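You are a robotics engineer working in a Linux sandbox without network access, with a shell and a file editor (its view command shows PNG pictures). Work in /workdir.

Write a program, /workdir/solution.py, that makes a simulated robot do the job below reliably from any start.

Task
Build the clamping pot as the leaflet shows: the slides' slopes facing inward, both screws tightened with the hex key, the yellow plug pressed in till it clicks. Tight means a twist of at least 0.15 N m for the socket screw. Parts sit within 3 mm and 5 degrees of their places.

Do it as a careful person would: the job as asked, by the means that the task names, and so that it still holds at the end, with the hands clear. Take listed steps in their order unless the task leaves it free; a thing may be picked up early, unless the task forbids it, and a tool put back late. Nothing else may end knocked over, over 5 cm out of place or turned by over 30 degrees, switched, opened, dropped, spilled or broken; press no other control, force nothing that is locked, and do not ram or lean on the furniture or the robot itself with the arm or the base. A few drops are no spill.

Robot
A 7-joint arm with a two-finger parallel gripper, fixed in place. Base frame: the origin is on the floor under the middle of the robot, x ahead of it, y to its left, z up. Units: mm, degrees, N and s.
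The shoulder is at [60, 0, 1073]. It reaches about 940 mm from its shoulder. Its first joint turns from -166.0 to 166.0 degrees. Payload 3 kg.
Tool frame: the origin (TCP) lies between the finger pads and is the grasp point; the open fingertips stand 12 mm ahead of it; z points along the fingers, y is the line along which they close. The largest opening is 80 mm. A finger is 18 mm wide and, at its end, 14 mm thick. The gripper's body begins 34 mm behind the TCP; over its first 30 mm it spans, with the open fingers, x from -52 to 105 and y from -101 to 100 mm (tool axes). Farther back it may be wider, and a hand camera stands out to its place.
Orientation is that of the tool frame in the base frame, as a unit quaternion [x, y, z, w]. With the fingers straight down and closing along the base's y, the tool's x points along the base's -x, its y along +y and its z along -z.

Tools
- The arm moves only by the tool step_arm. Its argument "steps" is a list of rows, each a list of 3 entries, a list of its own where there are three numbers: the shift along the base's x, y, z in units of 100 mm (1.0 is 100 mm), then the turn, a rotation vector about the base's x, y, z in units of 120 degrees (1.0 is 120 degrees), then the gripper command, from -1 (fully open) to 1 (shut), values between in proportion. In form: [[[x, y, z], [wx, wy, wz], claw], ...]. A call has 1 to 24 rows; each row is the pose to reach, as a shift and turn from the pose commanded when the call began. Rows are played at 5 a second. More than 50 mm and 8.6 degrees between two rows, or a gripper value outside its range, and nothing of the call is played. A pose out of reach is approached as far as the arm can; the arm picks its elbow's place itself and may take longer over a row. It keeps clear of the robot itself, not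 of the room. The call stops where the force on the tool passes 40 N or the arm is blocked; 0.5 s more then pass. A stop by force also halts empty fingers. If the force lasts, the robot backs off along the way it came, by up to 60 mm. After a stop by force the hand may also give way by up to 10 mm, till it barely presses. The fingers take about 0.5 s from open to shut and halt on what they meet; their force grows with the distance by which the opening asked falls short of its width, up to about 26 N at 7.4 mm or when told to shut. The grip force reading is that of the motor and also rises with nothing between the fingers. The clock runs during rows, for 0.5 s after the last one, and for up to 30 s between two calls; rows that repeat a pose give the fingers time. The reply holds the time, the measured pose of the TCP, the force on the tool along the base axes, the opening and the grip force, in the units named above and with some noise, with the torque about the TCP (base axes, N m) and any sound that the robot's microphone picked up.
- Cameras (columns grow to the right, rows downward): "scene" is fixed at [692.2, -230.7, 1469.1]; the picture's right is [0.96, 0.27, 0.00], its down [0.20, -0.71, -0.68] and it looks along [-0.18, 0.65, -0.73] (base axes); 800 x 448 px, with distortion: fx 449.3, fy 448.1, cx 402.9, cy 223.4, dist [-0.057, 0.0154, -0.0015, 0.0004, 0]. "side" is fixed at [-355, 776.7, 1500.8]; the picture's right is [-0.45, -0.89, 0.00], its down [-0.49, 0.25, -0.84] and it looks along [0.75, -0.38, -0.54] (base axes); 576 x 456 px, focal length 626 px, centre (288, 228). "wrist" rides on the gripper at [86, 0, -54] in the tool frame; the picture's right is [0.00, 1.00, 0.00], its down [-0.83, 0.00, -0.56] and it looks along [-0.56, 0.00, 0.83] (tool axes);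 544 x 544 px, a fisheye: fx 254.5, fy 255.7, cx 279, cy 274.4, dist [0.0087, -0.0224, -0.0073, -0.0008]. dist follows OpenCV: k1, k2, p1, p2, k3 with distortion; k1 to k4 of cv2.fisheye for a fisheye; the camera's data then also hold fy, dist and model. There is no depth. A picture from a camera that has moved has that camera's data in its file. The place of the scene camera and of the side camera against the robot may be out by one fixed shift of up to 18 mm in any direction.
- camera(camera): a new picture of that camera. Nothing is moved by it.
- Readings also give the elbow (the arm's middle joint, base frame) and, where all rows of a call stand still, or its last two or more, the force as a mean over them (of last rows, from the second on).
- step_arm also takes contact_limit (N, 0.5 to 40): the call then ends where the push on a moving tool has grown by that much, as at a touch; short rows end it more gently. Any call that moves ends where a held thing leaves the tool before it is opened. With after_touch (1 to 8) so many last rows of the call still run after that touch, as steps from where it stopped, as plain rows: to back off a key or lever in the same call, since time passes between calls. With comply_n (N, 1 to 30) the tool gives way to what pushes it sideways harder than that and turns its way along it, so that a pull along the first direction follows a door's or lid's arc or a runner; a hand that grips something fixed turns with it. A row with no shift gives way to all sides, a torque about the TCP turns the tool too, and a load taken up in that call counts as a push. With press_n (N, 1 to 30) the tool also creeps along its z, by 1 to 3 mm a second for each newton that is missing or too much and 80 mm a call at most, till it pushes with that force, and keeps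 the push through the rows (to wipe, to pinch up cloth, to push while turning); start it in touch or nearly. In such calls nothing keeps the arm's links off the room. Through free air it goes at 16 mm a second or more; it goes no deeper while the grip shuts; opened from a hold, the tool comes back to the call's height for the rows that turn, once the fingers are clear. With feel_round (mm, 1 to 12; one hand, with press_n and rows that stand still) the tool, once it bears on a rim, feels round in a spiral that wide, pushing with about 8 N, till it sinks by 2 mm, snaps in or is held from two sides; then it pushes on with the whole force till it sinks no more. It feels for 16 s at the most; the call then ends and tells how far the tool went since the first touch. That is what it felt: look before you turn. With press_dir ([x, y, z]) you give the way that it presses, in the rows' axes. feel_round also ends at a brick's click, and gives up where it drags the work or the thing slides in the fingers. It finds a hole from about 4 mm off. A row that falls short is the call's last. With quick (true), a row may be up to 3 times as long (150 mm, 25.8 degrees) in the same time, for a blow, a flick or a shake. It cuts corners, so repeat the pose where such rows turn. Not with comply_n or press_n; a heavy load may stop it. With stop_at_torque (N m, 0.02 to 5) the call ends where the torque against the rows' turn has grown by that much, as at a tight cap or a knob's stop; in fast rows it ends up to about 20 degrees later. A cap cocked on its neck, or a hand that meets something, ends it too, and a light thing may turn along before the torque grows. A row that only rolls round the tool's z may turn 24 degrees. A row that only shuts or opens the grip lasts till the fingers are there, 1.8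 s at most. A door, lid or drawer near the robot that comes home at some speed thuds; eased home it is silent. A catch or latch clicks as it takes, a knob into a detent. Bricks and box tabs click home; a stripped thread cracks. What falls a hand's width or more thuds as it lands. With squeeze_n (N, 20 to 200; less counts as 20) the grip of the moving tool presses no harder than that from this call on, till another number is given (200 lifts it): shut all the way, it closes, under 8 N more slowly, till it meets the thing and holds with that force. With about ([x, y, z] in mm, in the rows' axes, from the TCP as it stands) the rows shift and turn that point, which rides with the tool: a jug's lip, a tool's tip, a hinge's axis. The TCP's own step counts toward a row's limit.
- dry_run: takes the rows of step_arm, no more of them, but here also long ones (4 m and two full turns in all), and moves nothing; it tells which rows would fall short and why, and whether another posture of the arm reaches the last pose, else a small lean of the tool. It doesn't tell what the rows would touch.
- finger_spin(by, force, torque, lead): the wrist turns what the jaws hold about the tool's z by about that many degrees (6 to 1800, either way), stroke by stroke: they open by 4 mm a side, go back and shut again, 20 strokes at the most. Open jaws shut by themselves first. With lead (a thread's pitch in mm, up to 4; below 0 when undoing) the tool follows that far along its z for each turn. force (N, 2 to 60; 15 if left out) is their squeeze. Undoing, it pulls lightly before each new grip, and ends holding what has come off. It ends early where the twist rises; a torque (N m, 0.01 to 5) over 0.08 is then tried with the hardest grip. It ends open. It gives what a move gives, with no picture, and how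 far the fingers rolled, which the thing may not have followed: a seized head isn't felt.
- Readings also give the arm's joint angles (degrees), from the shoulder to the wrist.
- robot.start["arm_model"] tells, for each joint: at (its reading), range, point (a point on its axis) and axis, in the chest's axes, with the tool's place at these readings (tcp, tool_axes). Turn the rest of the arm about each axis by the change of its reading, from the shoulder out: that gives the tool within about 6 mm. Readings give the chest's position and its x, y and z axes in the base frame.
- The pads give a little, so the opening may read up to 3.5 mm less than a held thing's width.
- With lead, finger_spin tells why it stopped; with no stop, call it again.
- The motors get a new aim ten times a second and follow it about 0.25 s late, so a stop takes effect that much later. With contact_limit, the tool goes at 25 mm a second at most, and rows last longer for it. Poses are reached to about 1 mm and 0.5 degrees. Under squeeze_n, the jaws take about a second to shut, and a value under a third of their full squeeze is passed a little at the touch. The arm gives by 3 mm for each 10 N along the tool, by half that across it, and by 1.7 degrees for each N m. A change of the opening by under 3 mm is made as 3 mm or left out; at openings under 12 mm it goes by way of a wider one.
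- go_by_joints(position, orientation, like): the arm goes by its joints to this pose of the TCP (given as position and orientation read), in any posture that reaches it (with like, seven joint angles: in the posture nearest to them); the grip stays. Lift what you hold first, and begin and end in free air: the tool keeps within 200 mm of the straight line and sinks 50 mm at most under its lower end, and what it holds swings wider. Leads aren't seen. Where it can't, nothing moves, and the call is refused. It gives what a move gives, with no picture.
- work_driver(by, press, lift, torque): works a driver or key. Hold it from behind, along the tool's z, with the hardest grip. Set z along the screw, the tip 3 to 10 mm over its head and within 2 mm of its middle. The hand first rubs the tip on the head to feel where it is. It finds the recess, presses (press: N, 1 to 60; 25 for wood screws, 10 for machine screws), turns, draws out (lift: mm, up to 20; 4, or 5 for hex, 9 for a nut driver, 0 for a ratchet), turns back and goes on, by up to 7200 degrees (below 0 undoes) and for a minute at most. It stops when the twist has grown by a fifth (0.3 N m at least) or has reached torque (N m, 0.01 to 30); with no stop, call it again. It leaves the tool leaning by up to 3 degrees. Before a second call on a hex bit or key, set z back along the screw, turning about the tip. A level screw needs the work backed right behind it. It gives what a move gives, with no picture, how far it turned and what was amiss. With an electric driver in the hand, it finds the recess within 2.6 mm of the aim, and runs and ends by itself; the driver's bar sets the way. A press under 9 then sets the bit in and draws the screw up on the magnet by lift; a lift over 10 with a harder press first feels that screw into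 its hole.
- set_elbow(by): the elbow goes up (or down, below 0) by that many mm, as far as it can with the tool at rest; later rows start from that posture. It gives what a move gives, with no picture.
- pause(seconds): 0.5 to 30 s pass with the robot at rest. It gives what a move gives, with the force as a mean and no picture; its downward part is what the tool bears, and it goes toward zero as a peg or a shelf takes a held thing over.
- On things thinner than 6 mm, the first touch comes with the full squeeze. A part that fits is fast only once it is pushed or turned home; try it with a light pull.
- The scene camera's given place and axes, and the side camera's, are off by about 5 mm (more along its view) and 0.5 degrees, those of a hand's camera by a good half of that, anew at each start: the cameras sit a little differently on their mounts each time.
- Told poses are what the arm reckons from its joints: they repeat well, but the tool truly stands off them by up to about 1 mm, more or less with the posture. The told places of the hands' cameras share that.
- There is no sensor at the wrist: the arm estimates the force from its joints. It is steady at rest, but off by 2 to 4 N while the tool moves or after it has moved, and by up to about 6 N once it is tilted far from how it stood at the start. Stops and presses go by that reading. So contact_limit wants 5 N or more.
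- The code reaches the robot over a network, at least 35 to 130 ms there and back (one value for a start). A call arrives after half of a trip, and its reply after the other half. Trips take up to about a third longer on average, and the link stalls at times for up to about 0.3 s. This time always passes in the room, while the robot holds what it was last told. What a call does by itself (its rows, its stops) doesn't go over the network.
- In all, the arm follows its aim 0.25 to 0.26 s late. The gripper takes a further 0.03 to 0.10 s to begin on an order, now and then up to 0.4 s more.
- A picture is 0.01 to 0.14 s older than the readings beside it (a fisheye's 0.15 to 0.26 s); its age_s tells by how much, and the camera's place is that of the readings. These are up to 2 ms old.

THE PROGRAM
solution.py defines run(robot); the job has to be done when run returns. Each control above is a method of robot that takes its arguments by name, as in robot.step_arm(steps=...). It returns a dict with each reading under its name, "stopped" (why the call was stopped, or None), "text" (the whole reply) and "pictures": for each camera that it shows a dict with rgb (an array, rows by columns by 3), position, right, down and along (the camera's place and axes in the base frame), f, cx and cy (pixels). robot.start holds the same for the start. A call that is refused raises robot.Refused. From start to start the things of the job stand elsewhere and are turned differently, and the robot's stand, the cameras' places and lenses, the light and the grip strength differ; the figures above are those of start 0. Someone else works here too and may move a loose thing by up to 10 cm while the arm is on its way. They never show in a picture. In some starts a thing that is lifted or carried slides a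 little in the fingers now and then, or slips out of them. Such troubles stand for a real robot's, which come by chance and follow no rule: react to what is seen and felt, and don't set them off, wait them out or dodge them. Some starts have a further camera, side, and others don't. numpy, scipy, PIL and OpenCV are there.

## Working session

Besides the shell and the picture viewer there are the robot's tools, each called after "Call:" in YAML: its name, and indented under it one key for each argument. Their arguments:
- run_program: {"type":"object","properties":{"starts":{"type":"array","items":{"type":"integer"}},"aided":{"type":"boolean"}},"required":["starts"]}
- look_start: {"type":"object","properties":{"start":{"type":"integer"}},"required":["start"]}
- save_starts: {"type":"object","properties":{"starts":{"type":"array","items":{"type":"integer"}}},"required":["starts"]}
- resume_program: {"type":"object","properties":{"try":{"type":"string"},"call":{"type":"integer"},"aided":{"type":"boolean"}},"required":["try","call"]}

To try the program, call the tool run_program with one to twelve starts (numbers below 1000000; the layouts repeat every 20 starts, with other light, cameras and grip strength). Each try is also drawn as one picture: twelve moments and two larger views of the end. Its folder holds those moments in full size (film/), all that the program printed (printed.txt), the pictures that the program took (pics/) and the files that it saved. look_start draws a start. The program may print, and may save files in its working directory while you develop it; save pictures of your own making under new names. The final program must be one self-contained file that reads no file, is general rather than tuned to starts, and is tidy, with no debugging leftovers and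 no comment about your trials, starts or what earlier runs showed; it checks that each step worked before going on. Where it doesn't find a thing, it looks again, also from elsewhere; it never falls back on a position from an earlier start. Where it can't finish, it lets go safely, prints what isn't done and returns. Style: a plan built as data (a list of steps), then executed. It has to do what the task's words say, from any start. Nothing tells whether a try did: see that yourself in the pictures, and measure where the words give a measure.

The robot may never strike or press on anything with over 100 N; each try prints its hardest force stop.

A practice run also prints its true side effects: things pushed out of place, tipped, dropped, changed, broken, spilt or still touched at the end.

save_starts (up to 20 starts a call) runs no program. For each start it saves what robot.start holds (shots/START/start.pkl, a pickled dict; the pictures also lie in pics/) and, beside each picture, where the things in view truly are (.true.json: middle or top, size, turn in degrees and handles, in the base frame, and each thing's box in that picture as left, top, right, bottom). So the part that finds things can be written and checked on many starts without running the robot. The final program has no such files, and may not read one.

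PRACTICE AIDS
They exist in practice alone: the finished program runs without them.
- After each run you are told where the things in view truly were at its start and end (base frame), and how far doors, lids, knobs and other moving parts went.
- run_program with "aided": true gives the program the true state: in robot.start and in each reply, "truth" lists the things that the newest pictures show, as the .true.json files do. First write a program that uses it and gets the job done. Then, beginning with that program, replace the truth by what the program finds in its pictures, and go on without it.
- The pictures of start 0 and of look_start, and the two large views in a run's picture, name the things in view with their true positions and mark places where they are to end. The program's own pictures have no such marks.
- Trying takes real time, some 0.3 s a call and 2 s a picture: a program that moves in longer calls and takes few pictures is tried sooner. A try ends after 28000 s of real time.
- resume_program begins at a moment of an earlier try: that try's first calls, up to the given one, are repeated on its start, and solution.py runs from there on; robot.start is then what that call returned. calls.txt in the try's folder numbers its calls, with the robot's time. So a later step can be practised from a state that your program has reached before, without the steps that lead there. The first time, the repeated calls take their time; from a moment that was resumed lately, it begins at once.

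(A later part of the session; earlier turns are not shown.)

Call:
run_program:
  starts: [60,61,62,63,64,65]
  aided: true

```text
start 60: the program ran to its end; ended at 1624 s after 757 calls; force stops 0; side effects: none; picture: runs/019_start60/film.png
truly, at the start (base frame, mm): pot housing middle [621.0, 444.0, 762.0], turned -44.0 degrees; bronze slide middle [428.0, 595.0, 760.0], turned -149.0 degrees; die spring middle [387.0, 491.0, 760.0], turned 28.0 degrees; bronze slide middle [385.0, 585.0, 760.0], turned -141.0 degrees; die spring middle [431.0, 515.0, 760.0], turned 28.0 degrees; bronze slide middle [456.0, 621.0, 760.0], turned -96.0 degrees; die spring middle [475.0, 539.0, 760.0], turned 28.0 degrees; bronze slide middle [518.0, 617.0, 760.0], turned 63.0 degrees; die spring middle [519.0, 563.0, 760.0], turned 28.0 degrees; centre bush middle [667.0, 285.0, 779.0], turned -45.0 degrees; pot cover middle [762.0, 317.0, 780.0], turned -45.0 degrees; dowel pin middle [624.0, 304.0, 755.0], turned 97.0 degrees; dowel pin middle [627.0, 198.0, 761.0], turned -45.0 degrees; socket screw middle [626.0, 143.0, 745.0], turned 132.0 degrees; socket screw middle [658.0, 229.0, 763.0], turned -45.0 degrees; chip plug middle [669.0, 85.0, 749.0], turned -130.0 degrees
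truly, at the end (base frame, mm): pot housing middle [621.0, 444.0, 762.0], turned -44.0 degrees; bronze slide middle [602.0, 463.0, 785.0], turned 136.0 degrees; die spring middle [654.0, 478.0, 785.0], turned -44.0 degrees; bronze slide middle [640.0, 426.0, 785.0], turned -44.0 degrees; die spring middle [588.0, 409.0, 785.0], turned -44.0 degrees; bronze slide middle [603.0, 425.0, 785.0], turned -134.0 degrees; die spring middle [587.0, 478.0, 785.0], turned 46.0 degrees; bronze slide middle [639.0, 463.0, 785.0], turned 45.0 degrees; die spring middle [656.0, 411.0, 785.0], turned 45.0 degrees; centre bush middle [621.0, 444.0, 787.0], turned 28.0 degrees; pot cover middle [621.0, 444.0, 800.0], turned -44.0 degrees; dowel pin middle [575.0, 443.0, 787.0], turned 146.0 degrees; dowel pin middle [667.0, 445.0, 787.0], turned -73.0 degrees; socket screw middle [620.0, 490.0, 794.0], turned 47.0 degrees; socket screw middle [622.0, 398.0, 794.0], turned -68.0 degrees; chip plug middle [621.0, 444.0, 818.0], turned -113.0 degrees
stopped: the bit has found no recess F [0.4, -0.1, 3.0] w 17.8 at [31.4, -33.4, 29.6]
[1228 #196]    key_over 0.46 [0.5, 1.2, 0.1, 0.4, -0.9, -0.0]
[1228 #196]    see_pot 0.80 [0.2, 0.2, 0.7, -0.0, -0.0, 0.0]
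[1277 #196]   STOP  | turned: 564.0 F [0.9, 0.7, 2.2] w 17.8 at [32.3, -34.8, 31.3]
[1284 #197]    key_over 0.44 [0.1, 0.3, 0.1, 0.0, -0.3, -0.0]
[1284 #197]    see_pot 0.80 [0.4, 0.2, 0.4, -0.0, -0.0, 0.1]
[1317 #197]   STOP the twist has grown | turned: 129.0 F [-0.5, 0.4, 0.7] w 17.8 at [33.8, -32.2, 21.2]
[1323 #198]    key_over 0.42 [-0.1, -0.5, 0.0, -0.1, 0.8, 0.0]
[1323 #198]    see_pot 0.88 [0.3, 0.3, 0.6, 0.0, -0.0, -0.0]
[1387 #198]   STOP  | turned: 382.0 F [1.0, 0.4, 1.5] w 17.8 at [-32.1, 31.9, 31.9]
[1393 #199]    key_over 0.43 [-0.2, -0.4, 0.1, -0.4, -0.0, -0.0]
[1393 #199]    see_pot 0.89 [0.4, -0.0, 0.5, 0.0, -0.1, -0.1]
[1446 #199]   STOP  | turned: 484.0 F [0.5, 0.8, 1.1] w 17.8 at [-31.9, 30.8, 32.9]
[1452 #200]    key_over 0.38 [-0.0, -0.5, 0.1, -0.2, -0.1, 0.0]
[1452 #200]    see_pot 0.88 [0.7, 0.1, 0.5, 0.0, -0.1, 0.1]
[1511 #200]   STOP  | turned: 292.0 F [1.1, -1.8, 1.4] w 17.8 at [-31.2, 31.7, 27.3]
[1517 #201]    key_over 0.49 [-0.1, -0.7, -0.0, 0.6, 0.1, 0.0]
[1517 #201]    see_pot 0.85 [0.5, -0.0, 0.6, 0.0, -0.1, 0.1]
[1548 #201]   STOP the twist has grown | turned: 153.0 F [1.7, 0.4, 3.7] w 17.8 at [-32.6, 34.1, 21.6]
Done: tighten both screws with the hex key.
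[1560 #201] let go at [237.5, -120.5, -37.1] F [3.6, -0.2, 2.2]
Done: put the key back.
[1574 #204] confirm plug [669.1, 85.5, 748.5] (0, '0.78', [-0.3, 0.5, -0.1], 'lean 1', [0.2, -1.0, 0.6])
[1574 #204] move -1/0 -> -0/0 w 38 50.0 cost 0.4  ways 1
[1582 #205]    take plug 0.83 [0.2, -0.2, -0.0] [-0.0, -0.0, -0.0]
[1590 #205] took w 36.6 36.6 [0.3, 0.0, 0.9]
[1593 #205]   held plug true-believed(tool) [0.5, -1.1, -1.4] tilt 0 0 w 36.6
[1593 #206]    see_load plug 0.58 [-0.0, 0.0, -0.1] [0.0, 0.0, -0.0]
[1593 #206]    see_load* plug 0.69 [-1.0, 0.0, 0.1] [-0.0, 1.0, -0.0]
[1593 #206]   load [0.3, 0.0, 19.7]
[1593 #206]    see_pot 0.68 [0.2, 0.3, 0.8, 0.0, -0.0, -0.4]
[1597 #206] let go at [-0.8, -0.1, 28.5] F [2.6, 0.4, 2.0]
[1610 #209]    see_pot 0.76 [0.1, 0.6, 0.7, -0.0, -0.1, -0.1]
[1610 #209]    inspect plug 0.73 [0.5, 0.4, -1.4] [-1.0, 0.0, -2.0]
Done: put the plug into the cover.
[1621 #209]   STOP  | heard: snap F [-6.6, -6.3, 24.1] w 15.9 at [0.0, 1.1, 56.6]
Done: press the plug in till it clicks.
Done: take the hand away.
[1624 #209] END cpu 76 wall 2238

start 61: the program ran to its end; ended at 1059 s after 738 calls; force stops 0; side effects: none; picture: runs/019_start61/film.png
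truly, at the start (base frame, mm): pot housing middle [569.0, 396.0, 762.0], turned -44.0 degrees; bronze slide middle [399.0, 607.0, 760.0], turned -44.0 degrees; die spring middle [394.0, 462.0, 760.0], turned 47.0 degrees; bronze slide middle [340.0, 571.0, 748.0], turned 41.0 degrees; die spring middle [428.0, 499.0, 760.0], turned 47.0 degrees; bronze slide middle [419.0, 575.0, 760.0], turned -43.0 degrees; die spring middle [461.0, 536.0, 760.0], turned 47.0 degrees; bronze slide middle [510.0, 509.0, 748.0], turned 61.0 degrees; die spring middle [495.0, 572.0, 760.0], turned 47.0 degrees; centre bush middle [631.0, 250.0, 779.0], turned -45.0 degrees; pot cover middle [727.0, 281.0, 780.0], turned -45.0 degrees; dowel pin middle [651.0, 329.0, 755.0], turned 143.0 degrees; dowel pin middle [590.0, 56.0, 755.0], turned 175.0 degrees; socket screw middle [522.0, 197.0, 745.0], turned 51.0 degrees; socket screw middle [798.0, 227.0, 745.0], turned -73.0 degrees; chip plug middle [635.0, 119.0, 766.0], turned -45.0 degrees
truly, at the end (base frame, mm): pot housing middle [569.0, 396.0, 762.0], turned -44.0 degrees; bronze slide middle [587.0, 378.0, 785.0], turned -44.0 degrees; die spring middle [394.0, 462.0, 760.0], turned 48.0 degrees; bronze slide middle [587.0, 415.0, 785.0], turned 45.0 degrees; die spring middle [428.0, 499.0, 760.0], turned 48.0 degrees; bronze slide middle [551.0, 377.0, 785.0], turned -135.0 degrees; die spring middle [461.0, 536.0, 760.0], turned 48.0 degrees; bronze slide middle [487.0, 276.0, 748.0], turned 45.0 degrees; die spring middle [495.0, 572.0, 760.0], turned 48.0 degrees; centre bush middle [569.0, 396.0, 787.0], turned -47.0 degrees; pot cover middle [727.0, 281.0, 780.0], turned -45.0 degrees; dowel pin middle [651.0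, 329.0, 755.0], turned 143.0 degrees; dowel pin middle [590.0, 56.0, 755.0], turned 175.0 degrees; socket screw middle [522.0, 197.0, 745.0], turned 51.0 degrees; socket screw middle [798.0, 227.0, 745.0], turned -73.0 degrees; chip plug middle [635.0, 119.0, 766.0], turned -45.0 degrees
 0.0, -0.0]
[864 #116] took w 15.5 15.5 [-0.6, 0.0, -0.6]
[869 #116] let go at [-26.6, 142.7, -36.5] F [-0.2, -0.5, -1.3]
[881 #118]   elbow [41.7, 24.2, -7.0, 132.8, -27.9, 26.6, 118.1]
[883 #119] confirm slide [488.1, 276.0, 746.9] (0, '0.65', [-1.1, 0.8, 0.8], 'lean 1', [0.0, -0.7, 0.4])
[883 #119] move -1/-0 -> -0/0 w 16 28.0 cost 0.5 stage ways 1
[894 #120]    take slide 0.67 [0.5, 0.1, 0.0] [-0.0, 0.0, -0.0]
[901 #120] took w 15.5 15.5 [-0.3, 0.0, -0.9]
[906 #120] let go at [-26.5, 142.3, -36.2] F [-0.3, -0.5, -0.3]
[919 #123] confirm slide [488.1, 276.0, 746.9] (0, '0.65', [-0.3, 1.3, 0.6], 'lean 1', [0.2, -1.2, 0.5])
[919 #123] move -1/-0 -> -0/0 w 16 28.0 cost 0.6 stage ways 1
[930 #124]    take slide 0.70 [-0.2, -0.5, 0.0] [-0.0, 0.0, -0.0]
[937 #124] took w 15.5 15.5 [-0.7, 0.0, -1.0]
[942 #124] let go at [-26.4, 142.9, -36.5] F [0.8, 0.9, -0.6]
[954 #126]   elbow [59.9, 26.1, -23.5, 133.7, -11.6, 24.2, 106.4]
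[956 #127] confirm slide [488.1, 276.0, 746.9] (0, '0.64', [-1.6, 0.8, 0.8], 'lean 1', [0.5, -0.7, 0.3])
[956 #127] move -1/-0 -> -0/0 w 16 28.0 cost 0.5 stage ways 1
[967 #128]    take slide 0.70 [0.3, -0.9, 0.0] [-0.0, 0.0, -0.0]
[975 #128] took w 15.5 15.5 [-0.3, 0.0, -0.9]
[980 #128] let go at [-26.5, 142.7, -36.2] F [-0.2, 1.0, 2.5]
[991 #130]   elbow [67.2, 27.7, -29.7, 134.0, -4.0, 23.5, 101.1]
[993 #131] confirm slide [488.1, 276.0, 746.9] (0, '0.66', [-0.7, 0.5, 0.7], 'lean 0', [0.6, -0.5, 0.4])
[993 #131] move -0/0 -> -0/0 w 16 28.0 cost 0.5 stage ways 1
[1004 #132]    take slide 0.67 [0.1, -0.5, 0.0] [-0.0, 0.0, -0.0]
[1012 #132] took w 15.5 15.5 [-0.7, 0.0, -0.9]
[1017 #132] let go at [-26.1, 142.7, -36.2] F [-0.2, -0.2, -0.8]
[1029 #134]   elbow [63.5, 26.8, -26.7, 134.1, -8.4, 23.4, 104.3]
[1031 #135] confirm slide [488.1, 276.0, 746.9] (0, '0.66', [-1.4, 0.9, 0.8], 'lean 0', [0.2, -0.8, 0.3])
[1031 #135] move -0/0 -> -0/0 w 16 28.0 cost 0.5 stage ways 1
[1042 #136]    take slide 0.65 [0.2, -0.5, 0.0] [-0.0, 0.0, 0.0]
[1050 #136] took w 15.5 15.5 [-0.4, 0.0, -0.9]
[1055 #136] let go at [-26.1, 142.9, -36.4] F [0.1, 0.7, 0.5]
Stopped: it did not work after several tries. Not done: put the slides into the channels, slopes inward; put the springs behind the slides; put the pins into the green holes; put the cover on the pins; put the screws into their holes; tighten both screws with the hex key; put the key back; put the plug into the cover; press the plug in till it clicks; take the hand away.
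[1059 #136] END cpu 130 wall 1423

start 62: the program crashed; ended at 1662 s after 634 calls; force stops 2, the hardest at 47 N; side effects: t key is still touched; picture: runs/019_start62/film.png
truly, at the start (base frame, mm): pot housing middle [548.0, 380.0, 762.0], turned 130.0 degrees; bronze slide middle [401.0, 556.0, 760.0], turned -43.0 degrees; die spring middle [396.0, 460.0, 760.0], turned 52.0 degrees; bronze slide middle [363.0, 490.0, 760.0], turned -72.0 degrees; die spring middle [427.0, 500.0, 760.0], turned 52.0 degrees; bronze slide middle [337.0, 533.0, 760.0], turned -142.0 degrees; die spring middle [457.0, 539.0, 760.0], turned 52.0 degrees; bronze slide middle [463.0, 658.0, 748.0], turned -34.0 degrees; die spring middle [488.0, 579.0, 760.0], turned 52.0 degrees; centre bush middle [630.0, 259.0, 779.0], turned -44.0 degrees; pot cover middle [725.0, 292.0, 780.0], turned -44.0 degrees; dowel pin middle [562.0, 199.0, 761.0], turned -44.0 degrees; dowel pin middle [549.0, 235.0, 755.0], turned -127.0 degrees; socket screw middle [593.0, 231.0, 763.0], turned -44.0 degrees; socket screw middle [621.0, 203.0, 763.0], turned -44.0 degrees; chip plug middle [635.0, 128.0, 766.0], turned -44.0 degrees
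truly, at the end (base frame, mm): pot housing middle [548.0, 380.0, 762.0], turned 130.0 degrees; bronze slide middle [565.0, 361.0, 785.0], turned -50.0 degrees; die spring middle [512.0, 350.0, 785.0], turned -51.0 degrees; bronze slide middle [528.0, 364.0, 785.0], turned -140.0 degrees; die spring middle [517.0, 417.0, 785.0], turned 40.0 degrees; bronze slide middle [531.0, 401.0, 785.0], turned 130.0 degrees; die spring middle [579.0, 344.0, 785.0], turned 40.0 degrees; bronze slide middle [568.0, 397.0, 785.0], turned 40.0 degrees; die spring middle [585.0, 411.0, 785.0], turned 130.0 degrees; centre bush middle [548.0, 380.0, 787.0], turned 40.0 degrees; pot cover middle [548.0, 380.0, 800.0], turned -50.0 degrees; dowel pin middle [502.0, 384.0, 787.0], turned -80.0 degrees; socket screw middle [552.0, 426.0, 794.0], turned -81.0 degrees; socket screw middle [544.0, 334.0, 794.0], turned -76.0 degrees; chip plug middle [600.0, 146.0, 770.0], turned -54.0 degrees; orange hex key middle [640.0, 182.0, 821.0], turned 43.0 degrees
 26.6]
[1610 #173]    key_over 0.45 [-0.5, -1.3, 0.1, -0.1, 0.6, -0.0]
[1610 #173]    see_pot 0.89 [0.4, -0.0, 0.3, 0.0, -0.0, 0.0]
[1644 #173]   STOP the twist has grown | turned: 113.0 F [-3.3, -1.5, -0.9] w 17.7 at [-35.7, 34.4, 20.6]
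Done: tighten both screws with the hex key.
[1651 #173]   STOP stopped in row 8: the force on the tool changed by as much as was asked; th |  F [-2.8, -0.6, 0.5] w 17.7 at [244.3, -41.1, 3.2]
[1657 #173]   STOP stopped in row 4: it sank and bears again, or is held from two sides; the c | the tool went since the first touch: [0.5, 1.9, -28.2] F [-2.5, -0.8, 1.3] w 17.7 at [242.6, -38.6, -24.9]
[1658 #173]   STOP stopped in row 4: the force on the tool changed by as much as was asked; th |  F [-2.8, -1.2, 1.3] w 17.7 at [242.6, -38.5, -26.1]
Stopped: the key did not go into its holder. Not done: put the key back; put the plug into the cover; press the plug in till it clicks; take the hand away.
[1662 #173]   STOP stopped in row 5: the force on the tool passed its limit at 47 N (the readi |  F [2.0, -4.1, -5.1] w 18.0 at [209.6, -57.9, -17.2]
[1662 #173] END cpu 64 wall 2344
Traceback (most recent call last):
  File "/workdir/src/90_plan.py", line 36, in run
    action(job, *details)
    ~~~~~~^^^^^^^^^^^^^^^
  File "/workdir/src/80_job.py", line 273, in return_key
    raise Trouble("the key did not go into its holder")
<run_path>.Trouble: the key did not go into its holder

During handling of the above exception, another exception occurred:

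Traceback (most recent call last):
  File "<string>", line 67, in run
  File "/workdir/src/90_plan.py", line 39, in run
    job.recover()
    ~~~~~~~~~~~^^
  File "/workdir/src/80_job.py", line 100, in recover
    part = self.set_down(shifted(part.pose, np.r_[(place - part.middle)[:2], place[2] - part.corners[:, 2].min()]))
  File "/workdir/src/80_job.py", line 88, in set_down
    self.travel(shifted(goal, 25 * Z) @ inverse(self.load.pose))
    ~~~~~~~~~~~^^^^^^^^^^^^^^^^^^^^^^^^^^^^^^^^^^^^^^^^^^^^^^^^^
  File "/workdir/src/70_bench.py", line 49, in travel
    raise Mishap(arm.stopped or "the arm fell short")
<run_path>.Mishap: stopped in row 5: the force on the tool passed its limit at 47 N (the readings are from after the stop); the commanded pose is now the measured one

start 63: the program crashed; ended at 1797 s after 997 calls; force stops 0; side effects: none; picture: runs/019_start63/film.png
truly, at the start (base frame, mm): pot housing middle [528.0, 511.0, 762.0], turned -45.0 degrees; bronze slide middle [319.0, 694.0, 748.0], turned 129.0 degrees; die spring middle [356.0, 558.0, 760.0], turned 45.0 degrees; bronze slide middle [343.0, 615.0, 760.0], turned -171.0 degrees; die spring middle [392.0, 594.0, 760.0], turned 45.0 degrees; bronze slide middle [384.0, 648.0, 760.0], turned 141.0 degrees; die spring middle [427.0, 629.0, 760.0], turned 45.0 degrees; bronze slide middle [388.0, 762.0, 746.0], turned 84.0 degrees; die spring middle [462.0, 665.0, 760.0], turned 45.0 degrees; centre bush middle [596.0, 356.0, 779.0], turned -45.0 degrees; pot cover middle [692.0, 387.0, 780.0], turned -45.0 degrees; dowel pin middle [540.0, 227.0, 755.0], turned 171.0 degrees; dowel pin middle [581.0, 403.0, 755.0], turned -8.0 degrees; socket screw middle [591.0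, 137.0, 745.0], turned -161.0 degrees; chip plug middle [600.0, 225.0, 766.0], turned -45.0 degrees; orange hex key middle [638.0, 263.0, 799.0], turned 45.0 degrees
truly, at the end (base frame, mm): pot housing middle [528.0, 511.0, 762.0], turned -45.0 degrees; bronze slide middle [509.0, 529.0, 785.0], turned 135.0 degrees; die spring middle [561.0, 477.0, 785.0], turned 45.0 degrees; bronze slide middle [509.0, 492.0, 785.0], turned -135.0 degrees; die spring middle [493.0, 477.0, 785.0], turned -45.0 degrees; bronze slide middle [546.0, 529.0, 785.0], turned 45.0 degrees; die spring middle [561.0, 544.0, 785.0], turned -45.0 degrees; bronze slide middle [546.0, 493.0, 785.0], turned -45.0 degrees; die spring middle [494.0, 544.0, 785.0], turned 45.0 degrees; centre bush middle [527.0, 511.0, 787.0], turned 46.0 degrees; pot cover middle [692.0, 387.0, 780.0], turned -45.0 degrees; dowel pin middle [510.0, 413.0, 744.0], turned -140.0 degrees; dowel pin middle [594.0, 420.0, 744.0], turned 174.0 degrees; socket screw middle [591.0, 137.0, 745.0], turned -161.0 degrees; chip plug middle [600.0, 225.0, 766.0], turned -45.0 degrees; blue hose plug middle [48.0, 699.0, 747.0], turned -136.0 degrees
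1, 63.1]
[1655 #340]   elbow [2.0, 17.1, -7.9, 132.6, 37.6, 38.4, 54.2]
[1667 #343] survey ['leaflet', 'tray', 'mat', 'other job'] cov0:75 key0:58 plu0:85 scr0:68 scr0:56
Trying again: no pin could be taken.
[1688 #345]   elbow [42.9, 14.5, 9.7, 132.6, -8.0, 13.3, -174.3]
[1698 #346]   elbow [72.7, 21.6, -40.9, 131.4, 3.0, 23.9, 55.6]
[1723 #352]   elbow [21.5, 15.2, -6.7, 133.5, 19.7, 48.6, 25.0]
[1786 #373] survey ['leaflet', 'tray', 'mat', 'other job'] cov0:81 key0:56 plu0:89 scr0:63 scr0:57 pin0:36
Trying again: no pin could be taken.
[1797 #373] END cpu 187 wall 1883
Traceback (most recent call last):
  File "<string>", line 67, in run
  File "/workdir/src/90_plan.py", line 36, in run
    action(job, *details)
    ~~~~~~^^^^^^^^^^^^^^^
  File "/workdir/src/80_job.py", line 211, in fit_parts
    self.persist(lambda: self.fit_one(fitting), lambda: not self.free_seats(fitting), 5 * len(fitting.seats) + 4)
    ~~~~~~~~~~~~^^^^^^^^^^^^^^^^^^^^^^^^^^^^^^^^^^^^^^^^^^^^^^^^^^^^^^^^^^^^^^^^^^^^^^^^^^^^^^^^^^^^^^^^^^^^^^^^^
  File "/workdir/src/80_job.py", line 110, in persist
    action()
    ~~~~~~^^
  File "/workdir/src/80_job.py", line 211, in <lambda>
    self.persist(lambda: self.fit_one(fitting), lambda: not self.free_seats(fitting), 5 * len(fitting.seats) + 4)
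                         ~~~~~~~~~~~~^^^^^^^^^
  File "/workdir/src/80_job.py", line 156, in fit_one
    part, move = self.choose(kind, moves_of)
                 ~~~~~~~~~~~^^^^^^^^^^^^^^^^
  File "<string>", line 26, in g
  File "/workdir/src/80_job.py", line 139, in choose
    part = self.confirm(listed)
  File "<string>", line 26, in g
  File "/workdir/src/70_bench.py", line 170, in confirm
    seen = best_of([*found[:1], settle(part.kind, part.pose, views, self.things())])
                                ~~~~~~^^^^^^^^^^^^^^^^^^^^^^^^^^^^^^^^^^^^^^^^^^^^
  File "<string>", line 40, in settle
  File "/workdir/src/50_find.py", line 215, in settle
    pose, agree = fit(kind.shape, pose, views, spread, (3.5, 2, 1.5), things, axes)
                  ~~~^^^^^^^^^^^^^^^^^^^^^^^^^^^^^^^^^^^^^^^^^^^^^^^^^^^^^^^^^^^^^^
  File "<string>", line 50, in fit
  File "/workdir/src/30_vision.py", line 211, in fit
    agree = np.concatenate(agree)
ValueError: need at least one array to concatenate

start 64: the program crashed; ended at 1562 s after 579 calls; force stops 1, the hardest at 40 N; side effects: t key is still touched; picture: runs/019_start64/film.png
truly, at the start (base frame, mm): pot housing middle [518.0, 492.0, 762.0], turned 67.0 degrees; bronze slide middle [355.0, 627.0, 760.0], turned -45.0 degrees; die spring middle [385.0, 599.0, 760.0], turned 45.0 degrees; bronze slide middle [324.0, 658.0, 760.0], turned 120.0 degrees; die spring middle [421.0, 635.0, 760.0], turned 45.0 degrees; bronze slide middle [415.0, 754.0, 760.0], turned -45.0 degrees; die spring middle [456.0, 670.0, 760.0], turned 45.0 degrees; bronze slide middle [464.0, 627.0, 760.0], turned 159.0 degrees; die spring middle [491.0, 706.0, 760.0], turned 45.0 degrees; centre bush middle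 [632.0, 391.0, 779.0], turned -45.0 degrees; pot cover middle [727.0, 423.0, 780.0], turned -45.0 degrees; dowel pin middle [687.0, 552.0, 755.0], turned -45.0 degrees; dowel pin middle [534.0, 312.0, 755.0], turned 94.0 degrees; socket screw middle [594.0, 363.0, 763.0], turned -45.0 degrees; socket screw middle [622.0, 335.0, 763.0], turned -45.0 degrees; chip plug middle [635.0, 260.0, 766.0], turned -45.0 degrees
truly, at the end (base frame, mm): pot housing middle [518.0, 492.0, 762.0], turned 67.0 degrees; bronze slide middle [542.0, 482.0, 785.0], turned -24.0 degrees; die spring middle [537.0, 536.0, 785.0], turned -23.0 degrees; bronze slide middle [528.0, 516.0, 785.0], turned 67.0 degrees; die spring middle [473.0, 511.0, 785.0], turned 67.0 degrees; bronze slide middle [507.0, 468.0, 785.0], turned -113.0 degrees; die spring middle [562.0, 473.0, 786.0], turned -113.0 degrees; bronze slide middle [494.0, 503.0, 785.0], turned 157.0 degrees; die spring middle [498.0, 449.0, 785.0], turned -23.0 degrees; centre bush middle [518.0, 492.0, 787.0], turned -31.0 degrees; pot cover middle [518.0, 492.0, 800.0], turned 67.0 degrees; dowel pin middle [501.0, 535.0, 787.0], turned 11.0 degrees; dowel pin middle [535.0, 450.0, 787.0], turned 165.0 degrees; socket screw middle [475.0, 475.0, 795.0], turned -86.0 degrees; socket screw middle [561.0, 510.0, 800.0], turned 3.0 degrees; chip plug middle [635.0, 260.0, 766.0], turned -45.0 degrees
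ss | turned: 0.0 stopped: the bit has found no recess F [-0.4, 0.7, 1.2] w 17.6 at [30.7, -28.7, 28.0]
[1491 #175]    key_over 0.51 [-0.0, -0.6, -0.0, 0.0, 0.0, 0.0]
[1491 #175]    see_pot 0.86 [0.6, -0.4, 0.5, 0.0, -0.0, -0.2]
[1556 #175]   STOP the bit has found no recess | turned: 0.0 stopped: the bit has found no recess F [-0.5, 0.5, 0.9] w 17.6 at [23.7, -30.6, 27.7]
Stopped: a screw did not get tight. Not done: tighten both screws with the hex key; put the key back; put the plug into the cover; press the plug in till it clicks; take the hand away.
[1560 #175]   elbow [42.0, 24.3, 7.5, 107.5, -4.2, 48.2, -180.0]
[1562 #175]   STOP stopped in row 7: the force on the tool passed its limit at 40 N (the readi |  F [-2.0, -0.7, 3.2] w 17.6 at [135.3, -25.2, -46.4]
[1562 #175] END cpu 81 wall 2173
Traceback (most recent call last):
  File "/workdir/src/90_plan.py", line 36, in run
    action(job, *details)
    ~~~~~~^^^^^^^^^^^^^^^
  File "/workdir/src/80_job.py", line 261, in tighten_screws
    self.persist(work, lambda: not holes, 4)
    ~~~~~~~~~~~~^^^^^^^^^^^^^^^^^^^^^^^^^^^^
  File "/workdir/src/80_job.py", line 110, in persist
    action()
    ~~~~~~^^
  File "/workdir/src/80_job.py", line 258, in work
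    self.tighten(holes[0])
    ~~~~~~~~~~~~^^^^^^^^^^
  File "/workdir/src/80_job.py", line 248, in tighten
    raise Trouble("a screw did not get tight")
<run_path>.Trouble: a screw did not get tight

During handling of the above exception, another exception occurred:

Traceback (most recent call last):
  File "<string>", line 67, in run
  File "/workdir/src/90_plan.py", line 39, in run
    job.recover()
    ~~~~~~~~~~~^^
  File "/workdir/src/80_job.py", line 100, in recover
    part = self.set_down(shifted(part.pose, np.r_[(place - part.middle)[:2], place[2] - part.corners[:, 2].min()]))
  File "/workdir/src/80_job.py", line 88, in set_down
    self.travel(shifted(goal, 25 * Z) @ inverse(self.load.pose))
    ~~~~~~~~~~~^^^^^^^^^^^^^^^^^^^^^^^^^^^^^^^^^^^^^^^^^^^^^^^^^
  File "/workdir/src/70_bench.py", line 49, in travel
    raise Mishap(arm.stopped or "the arm fell short")
<run_path>.Mishap: stopped in row 7: the force on the tool passed its limit at 40 N (the readings are from after the stop); the commanded pose is now the measured one

start 65: the program ran to its end; ended at 1455 s after 834 calls; force stops 1, the hardest at 40 N; side effects: none; picture: runs/019_start65/film.png
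truly, at the start (base frame, mm): pot housing middle [453.0, 540.0, 762.0], turned -46.0 degrees; bronze slide middle [326.0, 672.0, 760.0], turned 25.0 degrees; die spring middle [274.0, 560.0, 760.0], turned 44.0 degrees; bronze slide middle [216.0, 610.0, 760.0], turned 86.0 degrees; die spring middle [310.0, 595.0, 760.0], turned 44.0 degrees; bronze slide middle [255.0, 669.0, 760.0], turned 46.0 degrees; die spring middle [345.0, 631.0, 760.0], turned 44.0 degrees; bronze slide middle [335.0, 745.0, 760.0], turned 71.0 degrees; die spring middle [380.0, 666.0, 760.0], turned 44.0 degrees; centre bush middle [525.0, 356.0, 779.0], turned -45.0 degrees; pot cover middle [621.0, 387.0, 780.0], turned -45.0 degrees; dowel pin middle [470.0, 235.0, 755.0], turned -100.0 degrees; dowel pin middle [559.0, 455.0, 755.0], turned -145.0 degrees; socket screw middle [406.0, 303.0, 745.0], turned 51.0 degrees; socket screw middle [700.0, 330.0, 745.0], turned 48.0 degrees; chip plug middle [529.0, 225.0, 766.0], turned -45.0 degrees
truly, at the end (base frame, mm): pot housing middle [453.0, 540.0, 762.0], turned -46.0 degrees; bronze slide middle [435.0, 559.0, 785.0], turned 134.0 degrees; die spring middle [419.0, 508.0, 785.0], turned -46.0 degrees; bronze slide middle [472.0, 559.0, 785.0], turned 44.0 degrees; die spring middle [420.0, 574.0, 785.0], turned 44.0 degrees; bronze slide middle [471.0, 522.0, 785.0], turned -46.0 degrees; die spring middle [486.0, 505.0, 786.0], turned -136.0 degrees; bronze slide middle [434.0, 522.0, 785.0], turned -136.0 degrees; die spring middle [488.0, 573.0, 786.0], turned -46.0 degrees; centre bush middle [453.0, 540.0, 787.0], turned -22.0 degrees; pot cover middle [452.0, 540.0, 800.0], turned -46.0 degrees; dowel pin middle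 [407.0, 541.0, 788.0], turned -55.0 degrees; dowel pin middle [499.0, 539.0, 788.0], turned 89.0 degrees; socket screw middle [454.0, 586.0, 800.0], turned 150.0 degrees; socket screw middle [452.0, 494.0, 800.0], turned -164.0 degrees; chip plug middle [529.0, 225.0, 766.0], turned -45.0 degrees
 0.1]
[1073 #176]   held screw true-believed(tool) [0.5, 0.2, -0.9] tilt 2 1 w 11.9
[1073 #177]    see_load screw 0.51 [-0.0, 0.0, 0.3] [0.0, 0.0, -0.0]
[1073 #177]    see_load* screw 0.55 [-0.7, 0.3, 0.7] [0.0, 3.0, -0.0]
[1073 #177]   load [18.8, 0.0, 26.8]
[1073 #177]    see_pot 0.73 [-0.6, 0.6, 0.5, 0.2, -0.0, 0.1]
[1078 #177] let go at [-32.1, 32.6, 3.4] F [-3.4, 0.1, 0.0]
[1084 #177]   elbow [22.0, 29.5, 28.8, 119.5, 99.3, 20.0, -139.3]
[1090 #178]   elbow [69.7, 29.6, -16.9, 117.6, -7.7, 24.1, 55.9]
[1096 #180]    see_pot 0.73 [-0.6, 0.4, 0.6, 0.2, 0.1, 0.1]
[1096 #180]    inspect screw 0.63 [-0.5, -0.4, 0.1] [-2.0, -0.0, -2.0]
Done: put the screws into their holes.
[1106 #183] confirm key [567.1, 263.8, 836.3] (0, '0.73', [1.3, -2.1, -0.5], 'lean 13', None)
[1106 #183] move 0/0 -> 0/0 w 18.5 40 cost 0.0  ways 1
[1110 #184]    take key 0.32 [-0.3, -1.0, -0.0] [-0.0, 0.0, 0.0]
[1120 #184] took w 17.5 17.5 [-0.1, 0.0, -0.2]
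[1122 #184]   STOP stopped in row 5: the held thing left the tool; the commanded pose is now t |  F [-1.7, -1.3, 1.4] w 0.0 at [-129.7, 41.9, 31.2]
Trying again: stopped in row 5: the held thing left the tool; the commanded pose is now the measured one.
[1134 #187] confirm key [513.3, 418.1, 906.8] None
[1193 #203]   elbow [94.1, 23.0, -11.1, 131.0, -23.8, 18.4, 72.3]
[1207 #207]   elbow [42.3, 21.0, -26.9, 132.1, 18.9, 30.2, 79.5]
[1217 #208]   elbow [54.4, 30.4, 24.7, 118.6, 4.4, 36.0, -103.8]
[1233 #214] survey ['leaflet', 'tray', 'mat', 'other job'] plu0:89
Trying again: no key could be taken.
[1265 #219]   elbow [48.9, 3.9, -29.9, 140.5, 33.3, 42.3, 60.2]
[1272 #221]   elbow [34.6, 31.0, -16.2, 109.0, 9.2, 61.6, -6.2]
[1328 #240]   elbow [91.4, 51.8, -21.8, 82.8, 7.7, 38.9, 48.4]
[1332 #241]   elbow [97.8, 23.3, -14.4, 131.2, -20.7, 17.9, 70.4]
[1336 #242]   elbow [90.4, 14.6, -28.6, 148.1, -25.6, 10.6, 75.9]
[1338 #243] survey ['leaflet', 'tray', 'mat', 'other job'] plu0:89
Trying again: no key could be taken.
[1350 #244]   elbow [47.5, 3.7, -28.7, 140.5, 33.3, 42.6, 60.3]
[1430 #268]   elbow [99.7, 11.8, -41.6, 148.6, 19.4, 23.8, 79.4]
[1434 #269]   elbow [27.7, 8.9, -5.1, 144.2, 19.6, 44.0, 24.3]
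[1449 #274] survey ['leaflet', 'tray', 'mat', 'other job'] plu0:87
Trying again: no key could be taken.
Stopped: it did not work after several tries. Not done: tighten both screws with the hex key; put the key back; put the plug into the cover; press the plug in till it clicks; take the hand away.
[1455 #274] END cpu 122 wall 1651
```

```bash
cd /workdir; grep -E "Mem|python" /tmp/top.log | sed -n '150,165p' | cut -c1-110; for s in 60 61 62 63 64 65; do echo == $s; grep -E "held |Trying|not in its|left the|passed its" runs/019_start$s/printed.txt | sed -e 's/true-believed(tool)//' -e 's/  */ /g' | cut -c1-95 | awk '{printf "%s | ", $0} END{print ""}' | sed 's/held //g'; done
```

```text
== 60
[118 #25] bush [0.6, -1.0, -0.0] tilt 0 180 w 29.6 | [162 #33] slide [-0.2, -1.1, -1.1] tilt 0 0 w 15.2 | [206 #41] slide [0.6, 0.6, -1.3] tilt 0 0 w 15.2 | [212 #42] slide [0.1, 0.6, -0.5] tilt 0 0 w 15.2 | [258 #50] slide [-0.9, 0.0, -1.6] tilt 1 0 w 15.2 | [263 #51] slide [-0.9, -0.4, -0.7] tilt 1 0 w 15.2 | [306 #59] slide [1.1, -0.3, -0.9] tilt 1 0 w 15.2 | [356 #67] spring [1.2, -0.6, -1.8] tilt 90 90 w 14.8 | [401 #75] spring [1.0, -0.4, -0.8] tilt 90 90 w 14.8 | [445 #83] spring [1.0, 0.6, -1.1] tilt 90 90 w 14.8 | [452 #84] spring [-0.9, 0.1, -0.5] tilt 105 90 w 14.8 | [458 #85] spring [-1.6, 0.5, 0.4] tilt 105 90 w 14.8 | [465 #86] spring [-1.7, 0.4, -0.1] tilt 105 90 w 14.8 | [472 #87] spring [-1.0, 0.7, -0.1] tilt 105 90 w 14.8 | Trying again: the spring did not go in. | [533 #95] spring [0.9, 0.3, -1.2] tilt 90 90 w 14.8 | [582 #103] spring [1.2, 0.3, -1.9] tilt 90 90 w 14.8 | [589 #104] spring [-1.4, 0.6, -0.4] tilt 103 90 w 14.8 | [596 #105] spring [-0.9, 0.8, -0.6] tilt 103 90 w 14.8 | [603 #106] spring [-1.6, 0.4, 0.3] tilt 104 90 w 14.8 | [610 #107] spring [-1.0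, 0.6, -0.3] tilt 103 90 w 14.8 | Trying again: the spring did not go in. | [660 #112] spring [-1.0, -0.3, -0.5] tilt 90 90 w 14.8 | [704 #120] pin [-0.1, -1.2, -0.7] tilt 0 180 w 7.0 | [752 #128] pin [-0.0, -1.0, -0.9] tilt 0 180 w 7.0 | [794 #136] cover [0.5, -0.9, -1.0] tilt 0 0 w 52.2 | [906 #152] screw [0.2, 0.3, -1.4] tilt 1 0 w 11.8 | Trying again: no screw could be taken. | [1076 #185] screw [1.4, -0.2, -1.2] tilt 1 0 w 12.2 | [1593 #205] plug [0.5, -1.1, -1.4] tilt 0 0 w 36.6 | 
== 61
[120 #24] bush [1.3, -1.1, -0.5] tilt 0 180 w 29.5 | [165 #32] slide [-0.7, -0.6, -0.4] tilt 0 1 w 15.2 | [210 #40] slide [-0.5, -0.0, 0.0] tilt 1 0 w 15.2 | [293 #52] slide [0.7, -0.3, -1.1] tilt 0 1 w 15.2 | 
== 62
[129 #24] bush [-0.4, 0.1, 0.4] tilt 0 180 w 29.7 | Trying again: the slide is no longer there. | [198 #36] slide [-1.1, -0.2, -1.1] tilt 1 0 w 15.0 | [245 #44] slide [-0.3, 0.3, -1.3] tilt 1 0 w 15.3 | [293 #52] slide [-0.2, -0.5, 1.3] tilt 3 0 w 15.0 | [423 #68] slide [0.2, -0.0, -0.1] tilt 1 0 w 15.3 | [474 #76] spring [0.4, 0.4, 0.3] tilt 87 90 w 14.7 | [560 #88] spring [-0.3, -0.4, -1.3] tilt 90 90 w 14.7 | [605 #96] spring [-0.4, 0.6, -1.0] tilt 90 90 w 14.7 | [654 #104] spring [0.5, 0.3, -1.1] tilt 89 90 w 14.7 | [661 #105] spring [-1.0, 0.1, 0.4] tilt 96 90 w 14.7 | [666 #106] STOP stopped in row 14: the force on the tool passed its limit at 40 N (the read | F | [668 #106] spring [-1.8, -0.2, -0.0] tilt 96 90 w 14.7 | [675 #107] spring [-1.3, -0.2, -0.3] tilt 96 90 w 14.7 | [682 #108] spring [-1.3, 0.2, 0.6] tilt 96 90 w 14.7 | Trying again: the spring did not go in. | [731 #113] spring [-0.0, -0.4, -0.6] tilt 90 90 w 14.7 | [777 #121] pin [0.6, -0.6, -0.6] tilt 0 180 w 6.9 | [822 #128] pin [1.4, -0.5, -0.1] tilt 0 0 w 7.2 | [865 #136] STOP stopped in row 5: the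 thing left the tool; the commanded pose is now t | F | Trying again: stopped in row 5: the thing left the tool; the commanded pose is now the mea | [894 #140] cover [0.3, -0.2, -0.6] tilt 0 0 w 52.5 | [946 #148] screw [1.4, -0.7, -0.4] tilt 1 0 w 12.3 | [994 #155] screw [1.7, 0.0, 0.4] tilt 4 0 w 11.7 | [1657 #173] STOP stopped in row 4: it sank and bears again, or is from two sides; the c |  | [1662 #173] STOP stopped in row 5: the force on the tool passed its limit at 47 N (the readi |  | <run_path>.Mishap: stopped in row 5: the force on the tool passed its limit at 47 N (the readin | 
== 63
[116 #24] STOP stopped in row 5: the thing left the tool; the commanded pose is now t | F  | Trying again: stopped in row 5: the thing left the tool; the commanded pose is now the mea | [144 #28] bush [0.7, -0.1, 0.3] tilt 1 180 w 29.3 | [193 #36] slide [0.1, -0.2, -0.4] tilt 2 0 w 15.1 | [241 #44] slide [0.2, -0.2, -1.8] tilt 1 0 w 15.1 | [371 #60] slide [-0.2, -0.1, -0.5] tilt 1 0 w 15.1 | [555 #81] slide [-0.6, -0.0, -0.3] tilt 0 0 w 14.9 | [603 #89] spring [0.6, -0.5, -0.8] tilt 90 90 w 14.8 | [648 #97] spring [-0.2, 0.1, -0.8] tilt 90 90 w 14.8 | [691 #105] spring [0.1, -0.1, -0.6] tilt 90 90 w 14.8 | [739 #113] spring [0.1, -0.3, -0.9] tilt 91 90 w 14.8 | [800 #124] STOP stopped in row 8: the thing left the tool; the commanded pose is now t | F | Trying again: stopped in row 8: the thing left the tool; the commanded pose is now the mea | Trying again: the fingers did not close on the pin. | Trying again: no pin could be taken. | Trying again: no pin could be taken. | Trying again: no pin could be taken. | Trying again: no pin could be taken. | Trying again: no pin could be taken. | Trying again: no pin could be taken. | Trying again: no pin could be taken. | Trying again: no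 pin could be taken. | 
== 64
[113 #22] bush [0.1, -0.9, -0.4] tilt 0 180 w 29.2 | Trying again: the slide is no longer there. | [192 #36] slide [-0.3, -0.1, -2.7] tilt 4 1 w 14.9 | [237 #44] slide [0.8, -0.2, -2.0] tilt 1 1 w 14.9 | [279 #52] slide [-1.3, -0.2, -2.0] tilt 1 1 w 14.9 | Trying again: no slide could be taken. | [412 #81] slide [0.3, -0.5, -1.7] tilt 1 0 w 14.9 | [502 #94] spring [0.0, -0.3, -1.4] tilt 90 90 w 14.7 | [547 #102] spring [-0.6, -0.1, -2.4] tilt 90 90 w 14.7 | [589 #110] spring [0.3, -0.5, -1.8] tilt 90 90 w 14.7 | [635 #118] spring [0.8, 0.3, -1.6] tilt 90 90 w 14.7 | [682 #126] pin [1.0, -0.4, -0.3] tilt 1 180 w 7.1 | [733 #134] pin [-0.5, -0.0, -1.4] tilt 1 0 w 7.1 | [780 #142] cover [-0.3, -0.1, -1.4] tilt 1 1 w 52.1 | [832 #149] screw [-0.8, 0.1, -0.8] tilt 2 0 w 11.8 | [877 #157] screw [-0.3, -0.6, -1.1] tilt 0 0 w 12.2 | [1562 #175] STOP stopped in row 7: the force on the tool passed its limit at 40 N (the readi |  | <run_path>.Mishap: stopped in row 7: the force on the tool passed its limit at 40 N (the readin | 
== 65
[134 #24] bush [1.0, -0.2, -0.1] tilt 1 179 w 29.4 | [178 #32] slide [0.2, 0.6, -0.6] tilt 0 0 w 15.0 | [227 #40] slide [0.6, -0.3, -0.6] tilt 1 0 w 15.0 | [274 #48] slide [0.5, -0.4, -0.3] tilt 0 1 w 15.0 | [326 #56] slide [-0.1, -0.2, -0.4] tilt 2 0 w 15.0 | [411 #68] spring [0.3, 0.2, -1.0] tilt 90 90 w 14.7 | [456 #76] spring [-0.3, 0.6, 1.2] tilt 87 90 w 14.7 | [501 #84] spring [0.8, 0.1, -0.5] tilt 90 90 w 14.7 | [547 #92] spring [0.1, 0.2, -1.0] tilt 90 91 w 14.7 | [596 #100] pin [-0.2, 0.1, -0.0] tilt 1 180 w 7.0 | [606 #101] STOP stopped in row 4: it sank and bears again, or is from two sides; the c | t | [648 #108] pin [-0.9, -0.2, 1.4] tilt 0 0 w 6.6 | [655 #109] STOP stopped in row 4: it sank and bears again,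 or is from two sides; the c | t | [690 #116] STOP stopped in row 1: the force on the tool passed its limit at 40 N (the readi | F | Trying again: the fingers did not close on the cover. | [721 #120] cover [0.2, 0.3, -0.9] tilt 1 0 w 52.1 | [872 #139] screw [-0.5, 0.2, -0.9] tilt 1 0 w 11.9 | [931 #147] STOP stopped in row 8: the thing left the tool; the commanded pose is now t | F | Trying again: stopped in row 8: the thing left the tool; the commanded pose is now the mea | Trying again: no screw could be taken. | [1073 #176] screw [0.5, 0.2, -0.9] tilt 2 1 w 11.9 | [1122 #184] STOP stopped in row 5: the thing left the tool; the commanded pose is now t |  | Trying again: stopped in row 5: the thing left the tool; the commanded pose is now the mea | Trying again: no key could be taken. | Trying again: no key could be taken. | Trying again: no key could be taken. | 
```

```bash
cd /workdir && f(){ echo "== $1"; grep -v elbow runs/019_start$1/printed.txt | grep -B$3 -A$4 "$2" | sed -e 's/true-believed(tool)//' -e 's/  */ /g' -e 's/; the commanded.* | F/ F/'| cut -c1-150; }; f 62 "865 #136" 4 8; f 63 "116 #24" 4 6; f 63 "800 #124" 7 12; f 65 "690 #116" 5 8; f 65 "931 #147" 7 10; tail -3 /tmp/top.log
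```

```text
== 62
[850 #135] confirm cover [725.0, 291.9, 780.1] (0, '0.78', [-0.0, 0.2, -0.5], 'lean 0', [-0.0, -0.1, 0.3])
[850 #135] move -0/-0 -> 0/0 w 54 66.0 cost 0.5 ways 1
[856 #136] take cover 0.71 [0.2, 0.1, -0.1] [-0.0, -0.0, 0.0]
[864 #136] took w 52.2 52.2 [0.4, 0.0, 0.5]
[865 #136] STOP stopped in row 5: the held thing left the tool F [-1.2, -0.4, 0.0] w 0.0 at [51.6, 22.0, 34.7]
Trying again: stopped in row 5: the held thing left the tool; the commanded pose is now the measured one.
[877 #139] confirm cover [598.3, 354.7, 834.1] (0, '0.68', [72.0, -33.1, -54.4], 'lean 0', [-0.3, -0.7, 0.3])
[877 #139] move -0/0 -> 0/0 w 54 66.0 cost 0.5 ways 1
[884 #140] take cover 0.62 [0.2, -0.0, -0.1] [0.0, -0.0, 1.0]
[892 #140] took w 52.5 52.5 [-0.2, 0.0, 0.3]
[894 #140] held cover [0.3, -0.2, -0.6] tilt 0 0 w 52.5
[894 #141] see_load cover 0.63 [-0.1, 0.0, -0.0] [-0.0, 0.0, 0.0]
[894 #141] see_load* cover 0.63 [-0.2, 0.1, -0.0] [-0.0, 0.0, 0.0]
== 63
[100 #23] confirm bush [596.1, 355.6, 779.2] (0, '0.38', [-0.0, -0.2, 0.5], 'lean 1', [-0.1, 0.7, -0.7])
[100 #23] move 0/-1 -> 0/0 w 30 42.0 cost 0.7 ways 1
[107 #24] take bush 0.34 [-0.3, -0.1, -0.0] [-0.0, 0.0, -0.0]
[114 #24] took w 29.3 29.3 [-0.2, 0.0, -0.3]
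[116 #24] STOP stopped in row 5: the held thing left the tool F [0.3, -1.1, -1.1] w 0.0 at [118.0, -44.6, 50.3]
Trying again: stopped in row 5: the held thing left the tool; the commanded pose is now the measured one.
[127 #27] confirm bush [579.4, 395.3, 819.2] (0, '0.49', [6.8, -2.9, -39.6], 'lean 1', [-0.2, 0.6, -0.6])
[127 #27] move -1/-0 -> 0/0 w 30 42.0 cost 0.6 ways 1
[133 #28] take bush 0.37 [-0.7, 0.2, -0.0] [0.0, 0.0, 0.0]
[141 #28] took w 29.3 29.3 [-0.3, 0.0, 0.1]
[144 #28] held bush [0.7, -0.1, 0.3] tilt 1 180 w 29.3
== 63
[760 #117] inspect spring 0.79 [-0.8, -0.6, 0.9] [-0.0, 1.0, 1.0]
Done: put the springs behind the slides.
[772 #120] confirm pin [580.5, 402.6, 754.6] None
[782 #123] confirm pin [540.6, 226.8, 754.5] (0, '0.65', [-0.5, -0.1, 0.2], 'lean 1', [-0.1, 0.3, 0.3])
[782 #123] move 0/1 -> 0/0 w 8 20.0 cost 1.0 ways 1
[791 #124] take pin 0.68 [-0.4, -0.0, -0.0] [0.0, 0.0, -0.0]
[798 #124] took w 7.0 7.0 [0.2, 0.0, 1.1]
[800 #124] STOP stopped in row 8: the held thing left the tool F [-0.1, 0.4, -2.1] w 0.0 at [-28.0, -35.8, 60.9]
Trying again: stopped in row 8: the held thing left the tool; the commanded pose is now the measured one.
[810 #127] confirm pin [482.6, 505.0, 830.0] (0, '0.30', [-2.2, 34.7, -31.0], 'lean 1', [29.6, -126.7, -55.1])
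[810 #127] move -1/0 -> 0/0 w 8 20.0 cost 0.7 ways 1
[820 #128] take pin 0.16 [0.4, -0.1, 0.0] [-0.0, -0.0, -0.0]
Trying again: the fingers did not close on the pin.
[842 #131] confirm pin [480.4, 539.7, 799.1] None
[924 #153] survey ['leaflet', 'tray', 'mat', 'other job'] cov0:77 key0:48 plu0:85 scr0:72 scr0:52 pin0:33
Trying again: no pin could be taken.
[948 #156] confirm pin [527.5, 296.5, 761.1] None
[1043 #181] survey ['leaflet', 'tray', 'mat', 'other job'] cov0:75 key0:45 plu0:83 scr0:68 scr0:56
Trying again: no pin could be taken.
[1150 #207] survey ['leaflet', 'tray', 'mat', 'other job'] cov0:78 key0:61 plu0:77 scr0:69 scr0:60 pin0:32
== 65
[669 #112] inspect pin 0.78 [-0.2, 0.1, 0.5] [1.0, -1.0, 0.0]
Done: put the pins into the green holes.
[678 #115] confirm cover [621.0, 387.6, 779.9] (0, '0.77', [0.1, -0.0, -0.1], 'lean 0', [-0.0, -0.6, 0.2])
[678 #115] move -0/0 -> 0/-0 w 54 66.0 cost 0.5 ways 1
[684 #116] take cover 0.75 [-0.0, -0.2, -0.0] [0.0, -0.0, 0.0]
[690 #116] STOP stopped in row 1: the force on the tool passed its limit at 40 N (the readi | F [-1.5, -0.1, 0.5] w 61.9 at [-226.3, -15.1, 10.4]
Trying again: the fingers did not close on the cover.
[704 #119] confirm cover [621.0, 387.6, 779.8] (0, '0.77', [0.0, 0.2, -0.1], 'lean 0', [-0.0, 0.3, 0.3])
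[704 #119] move -0/0 -> 0/-0 w 54 66.0 cost 0.5 ways 1
[711 #120] take cover 0.74 [0.1, 0.1, -0.1] [0.0, -0.0, 0.0]
[718 #120] took w 52.1 52.1 [0.2, 0.0, 0.7]
[721 #120] held cover [0.2, 0.3, -0.9] tilt 1 0 w 52.1
[721 #121] see_load cover 0.61 [-0.1, 0.0, -0.2] [-0.0, 0.0, -0.0]
[721 #121] see_load* cover 0.65 [-0.0, 0.3, -0.3] [0.0, 0.0, -0.0]
== 65
[877 #140] let go at [32.2, -31.3, 2.7] F [0.2, -0.9, 2.1]
[895 #143] see_pot 0.67 [-0.4, 0.4, 0.5, 0.2, 0.1, 0.1]
[895 #143] inspect screw 0.62 [-1.4, -0.6, 0.5] [-3.0, 4.0, -4.0]
[909 #146] confirm screw [699.4, 329.8, 745.1] (0, '0.39', [0.4, 0.1, -0.1], 'lean 84', [0.2, 0.1, 0.0])
[909 #146] move -4/0 -> -2/0 w 13 25.0 cost 0.9 stage ways 1
[921 #147] take screw 0.30 [-0.0, 0.3, 0.0] [-0.0, 0.0, -0.0]
[929 #147] took w 11.9 11.9 [0.5, 0.0, 0.0]
[931 #147] STOP stopped in row 8: the held thing left the tool F [-1.2, -0.8, 0.7] w 0.0 at [-210.8, 10.7, 46.9]
Trying again: stopped in row 8: the held thing left the tool; the commanded pose is now the measured one.
[944 #150] confirm screw [586.8, 365.7, 834.0] None
[1030 #172] survey ['leaflet', 'tray', 'mat', 'other job'] key0:55 plu0:87 scr0:54
Trying again: no screw could be taken.
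[1052 #175] confirm screw [599.8, 439.3, 769.2] (0, '0.60', [-0.1, 0.0, 0.4], 'lean 82', [0.3, -0.3, 0.4])
[1052 #175] move 32/-0 -> -50/-0 w 13 25.0 cost 5.7 ways 1
[1058 #176] take screw 0.63 [-0.1, 0.6, -0.0] [-1.0, 0.0, 1.0]
[1066 #176] took w 11.9 11.9 [-0.5, 0.0, 0.1]
[1073 #176] held screw [0.5, 0.2, -0.9] tilt 2 1 w 11.9
[1073 #177] see_load screw 0.51 [-0.0, 0.0, 0.3] [0.0, 0.0, -0.0]
    5 root       0 -20       0      0      0 I   0.0   0.0   0:00.00 kworker/R+
    6 root       0 -20       0      0      0 I   0.0   0.0   0:00.00 kworker/R+
    7 root       0 -20       0      0      0 I   0.0   0.0   0:00.00 kworker/R+
```

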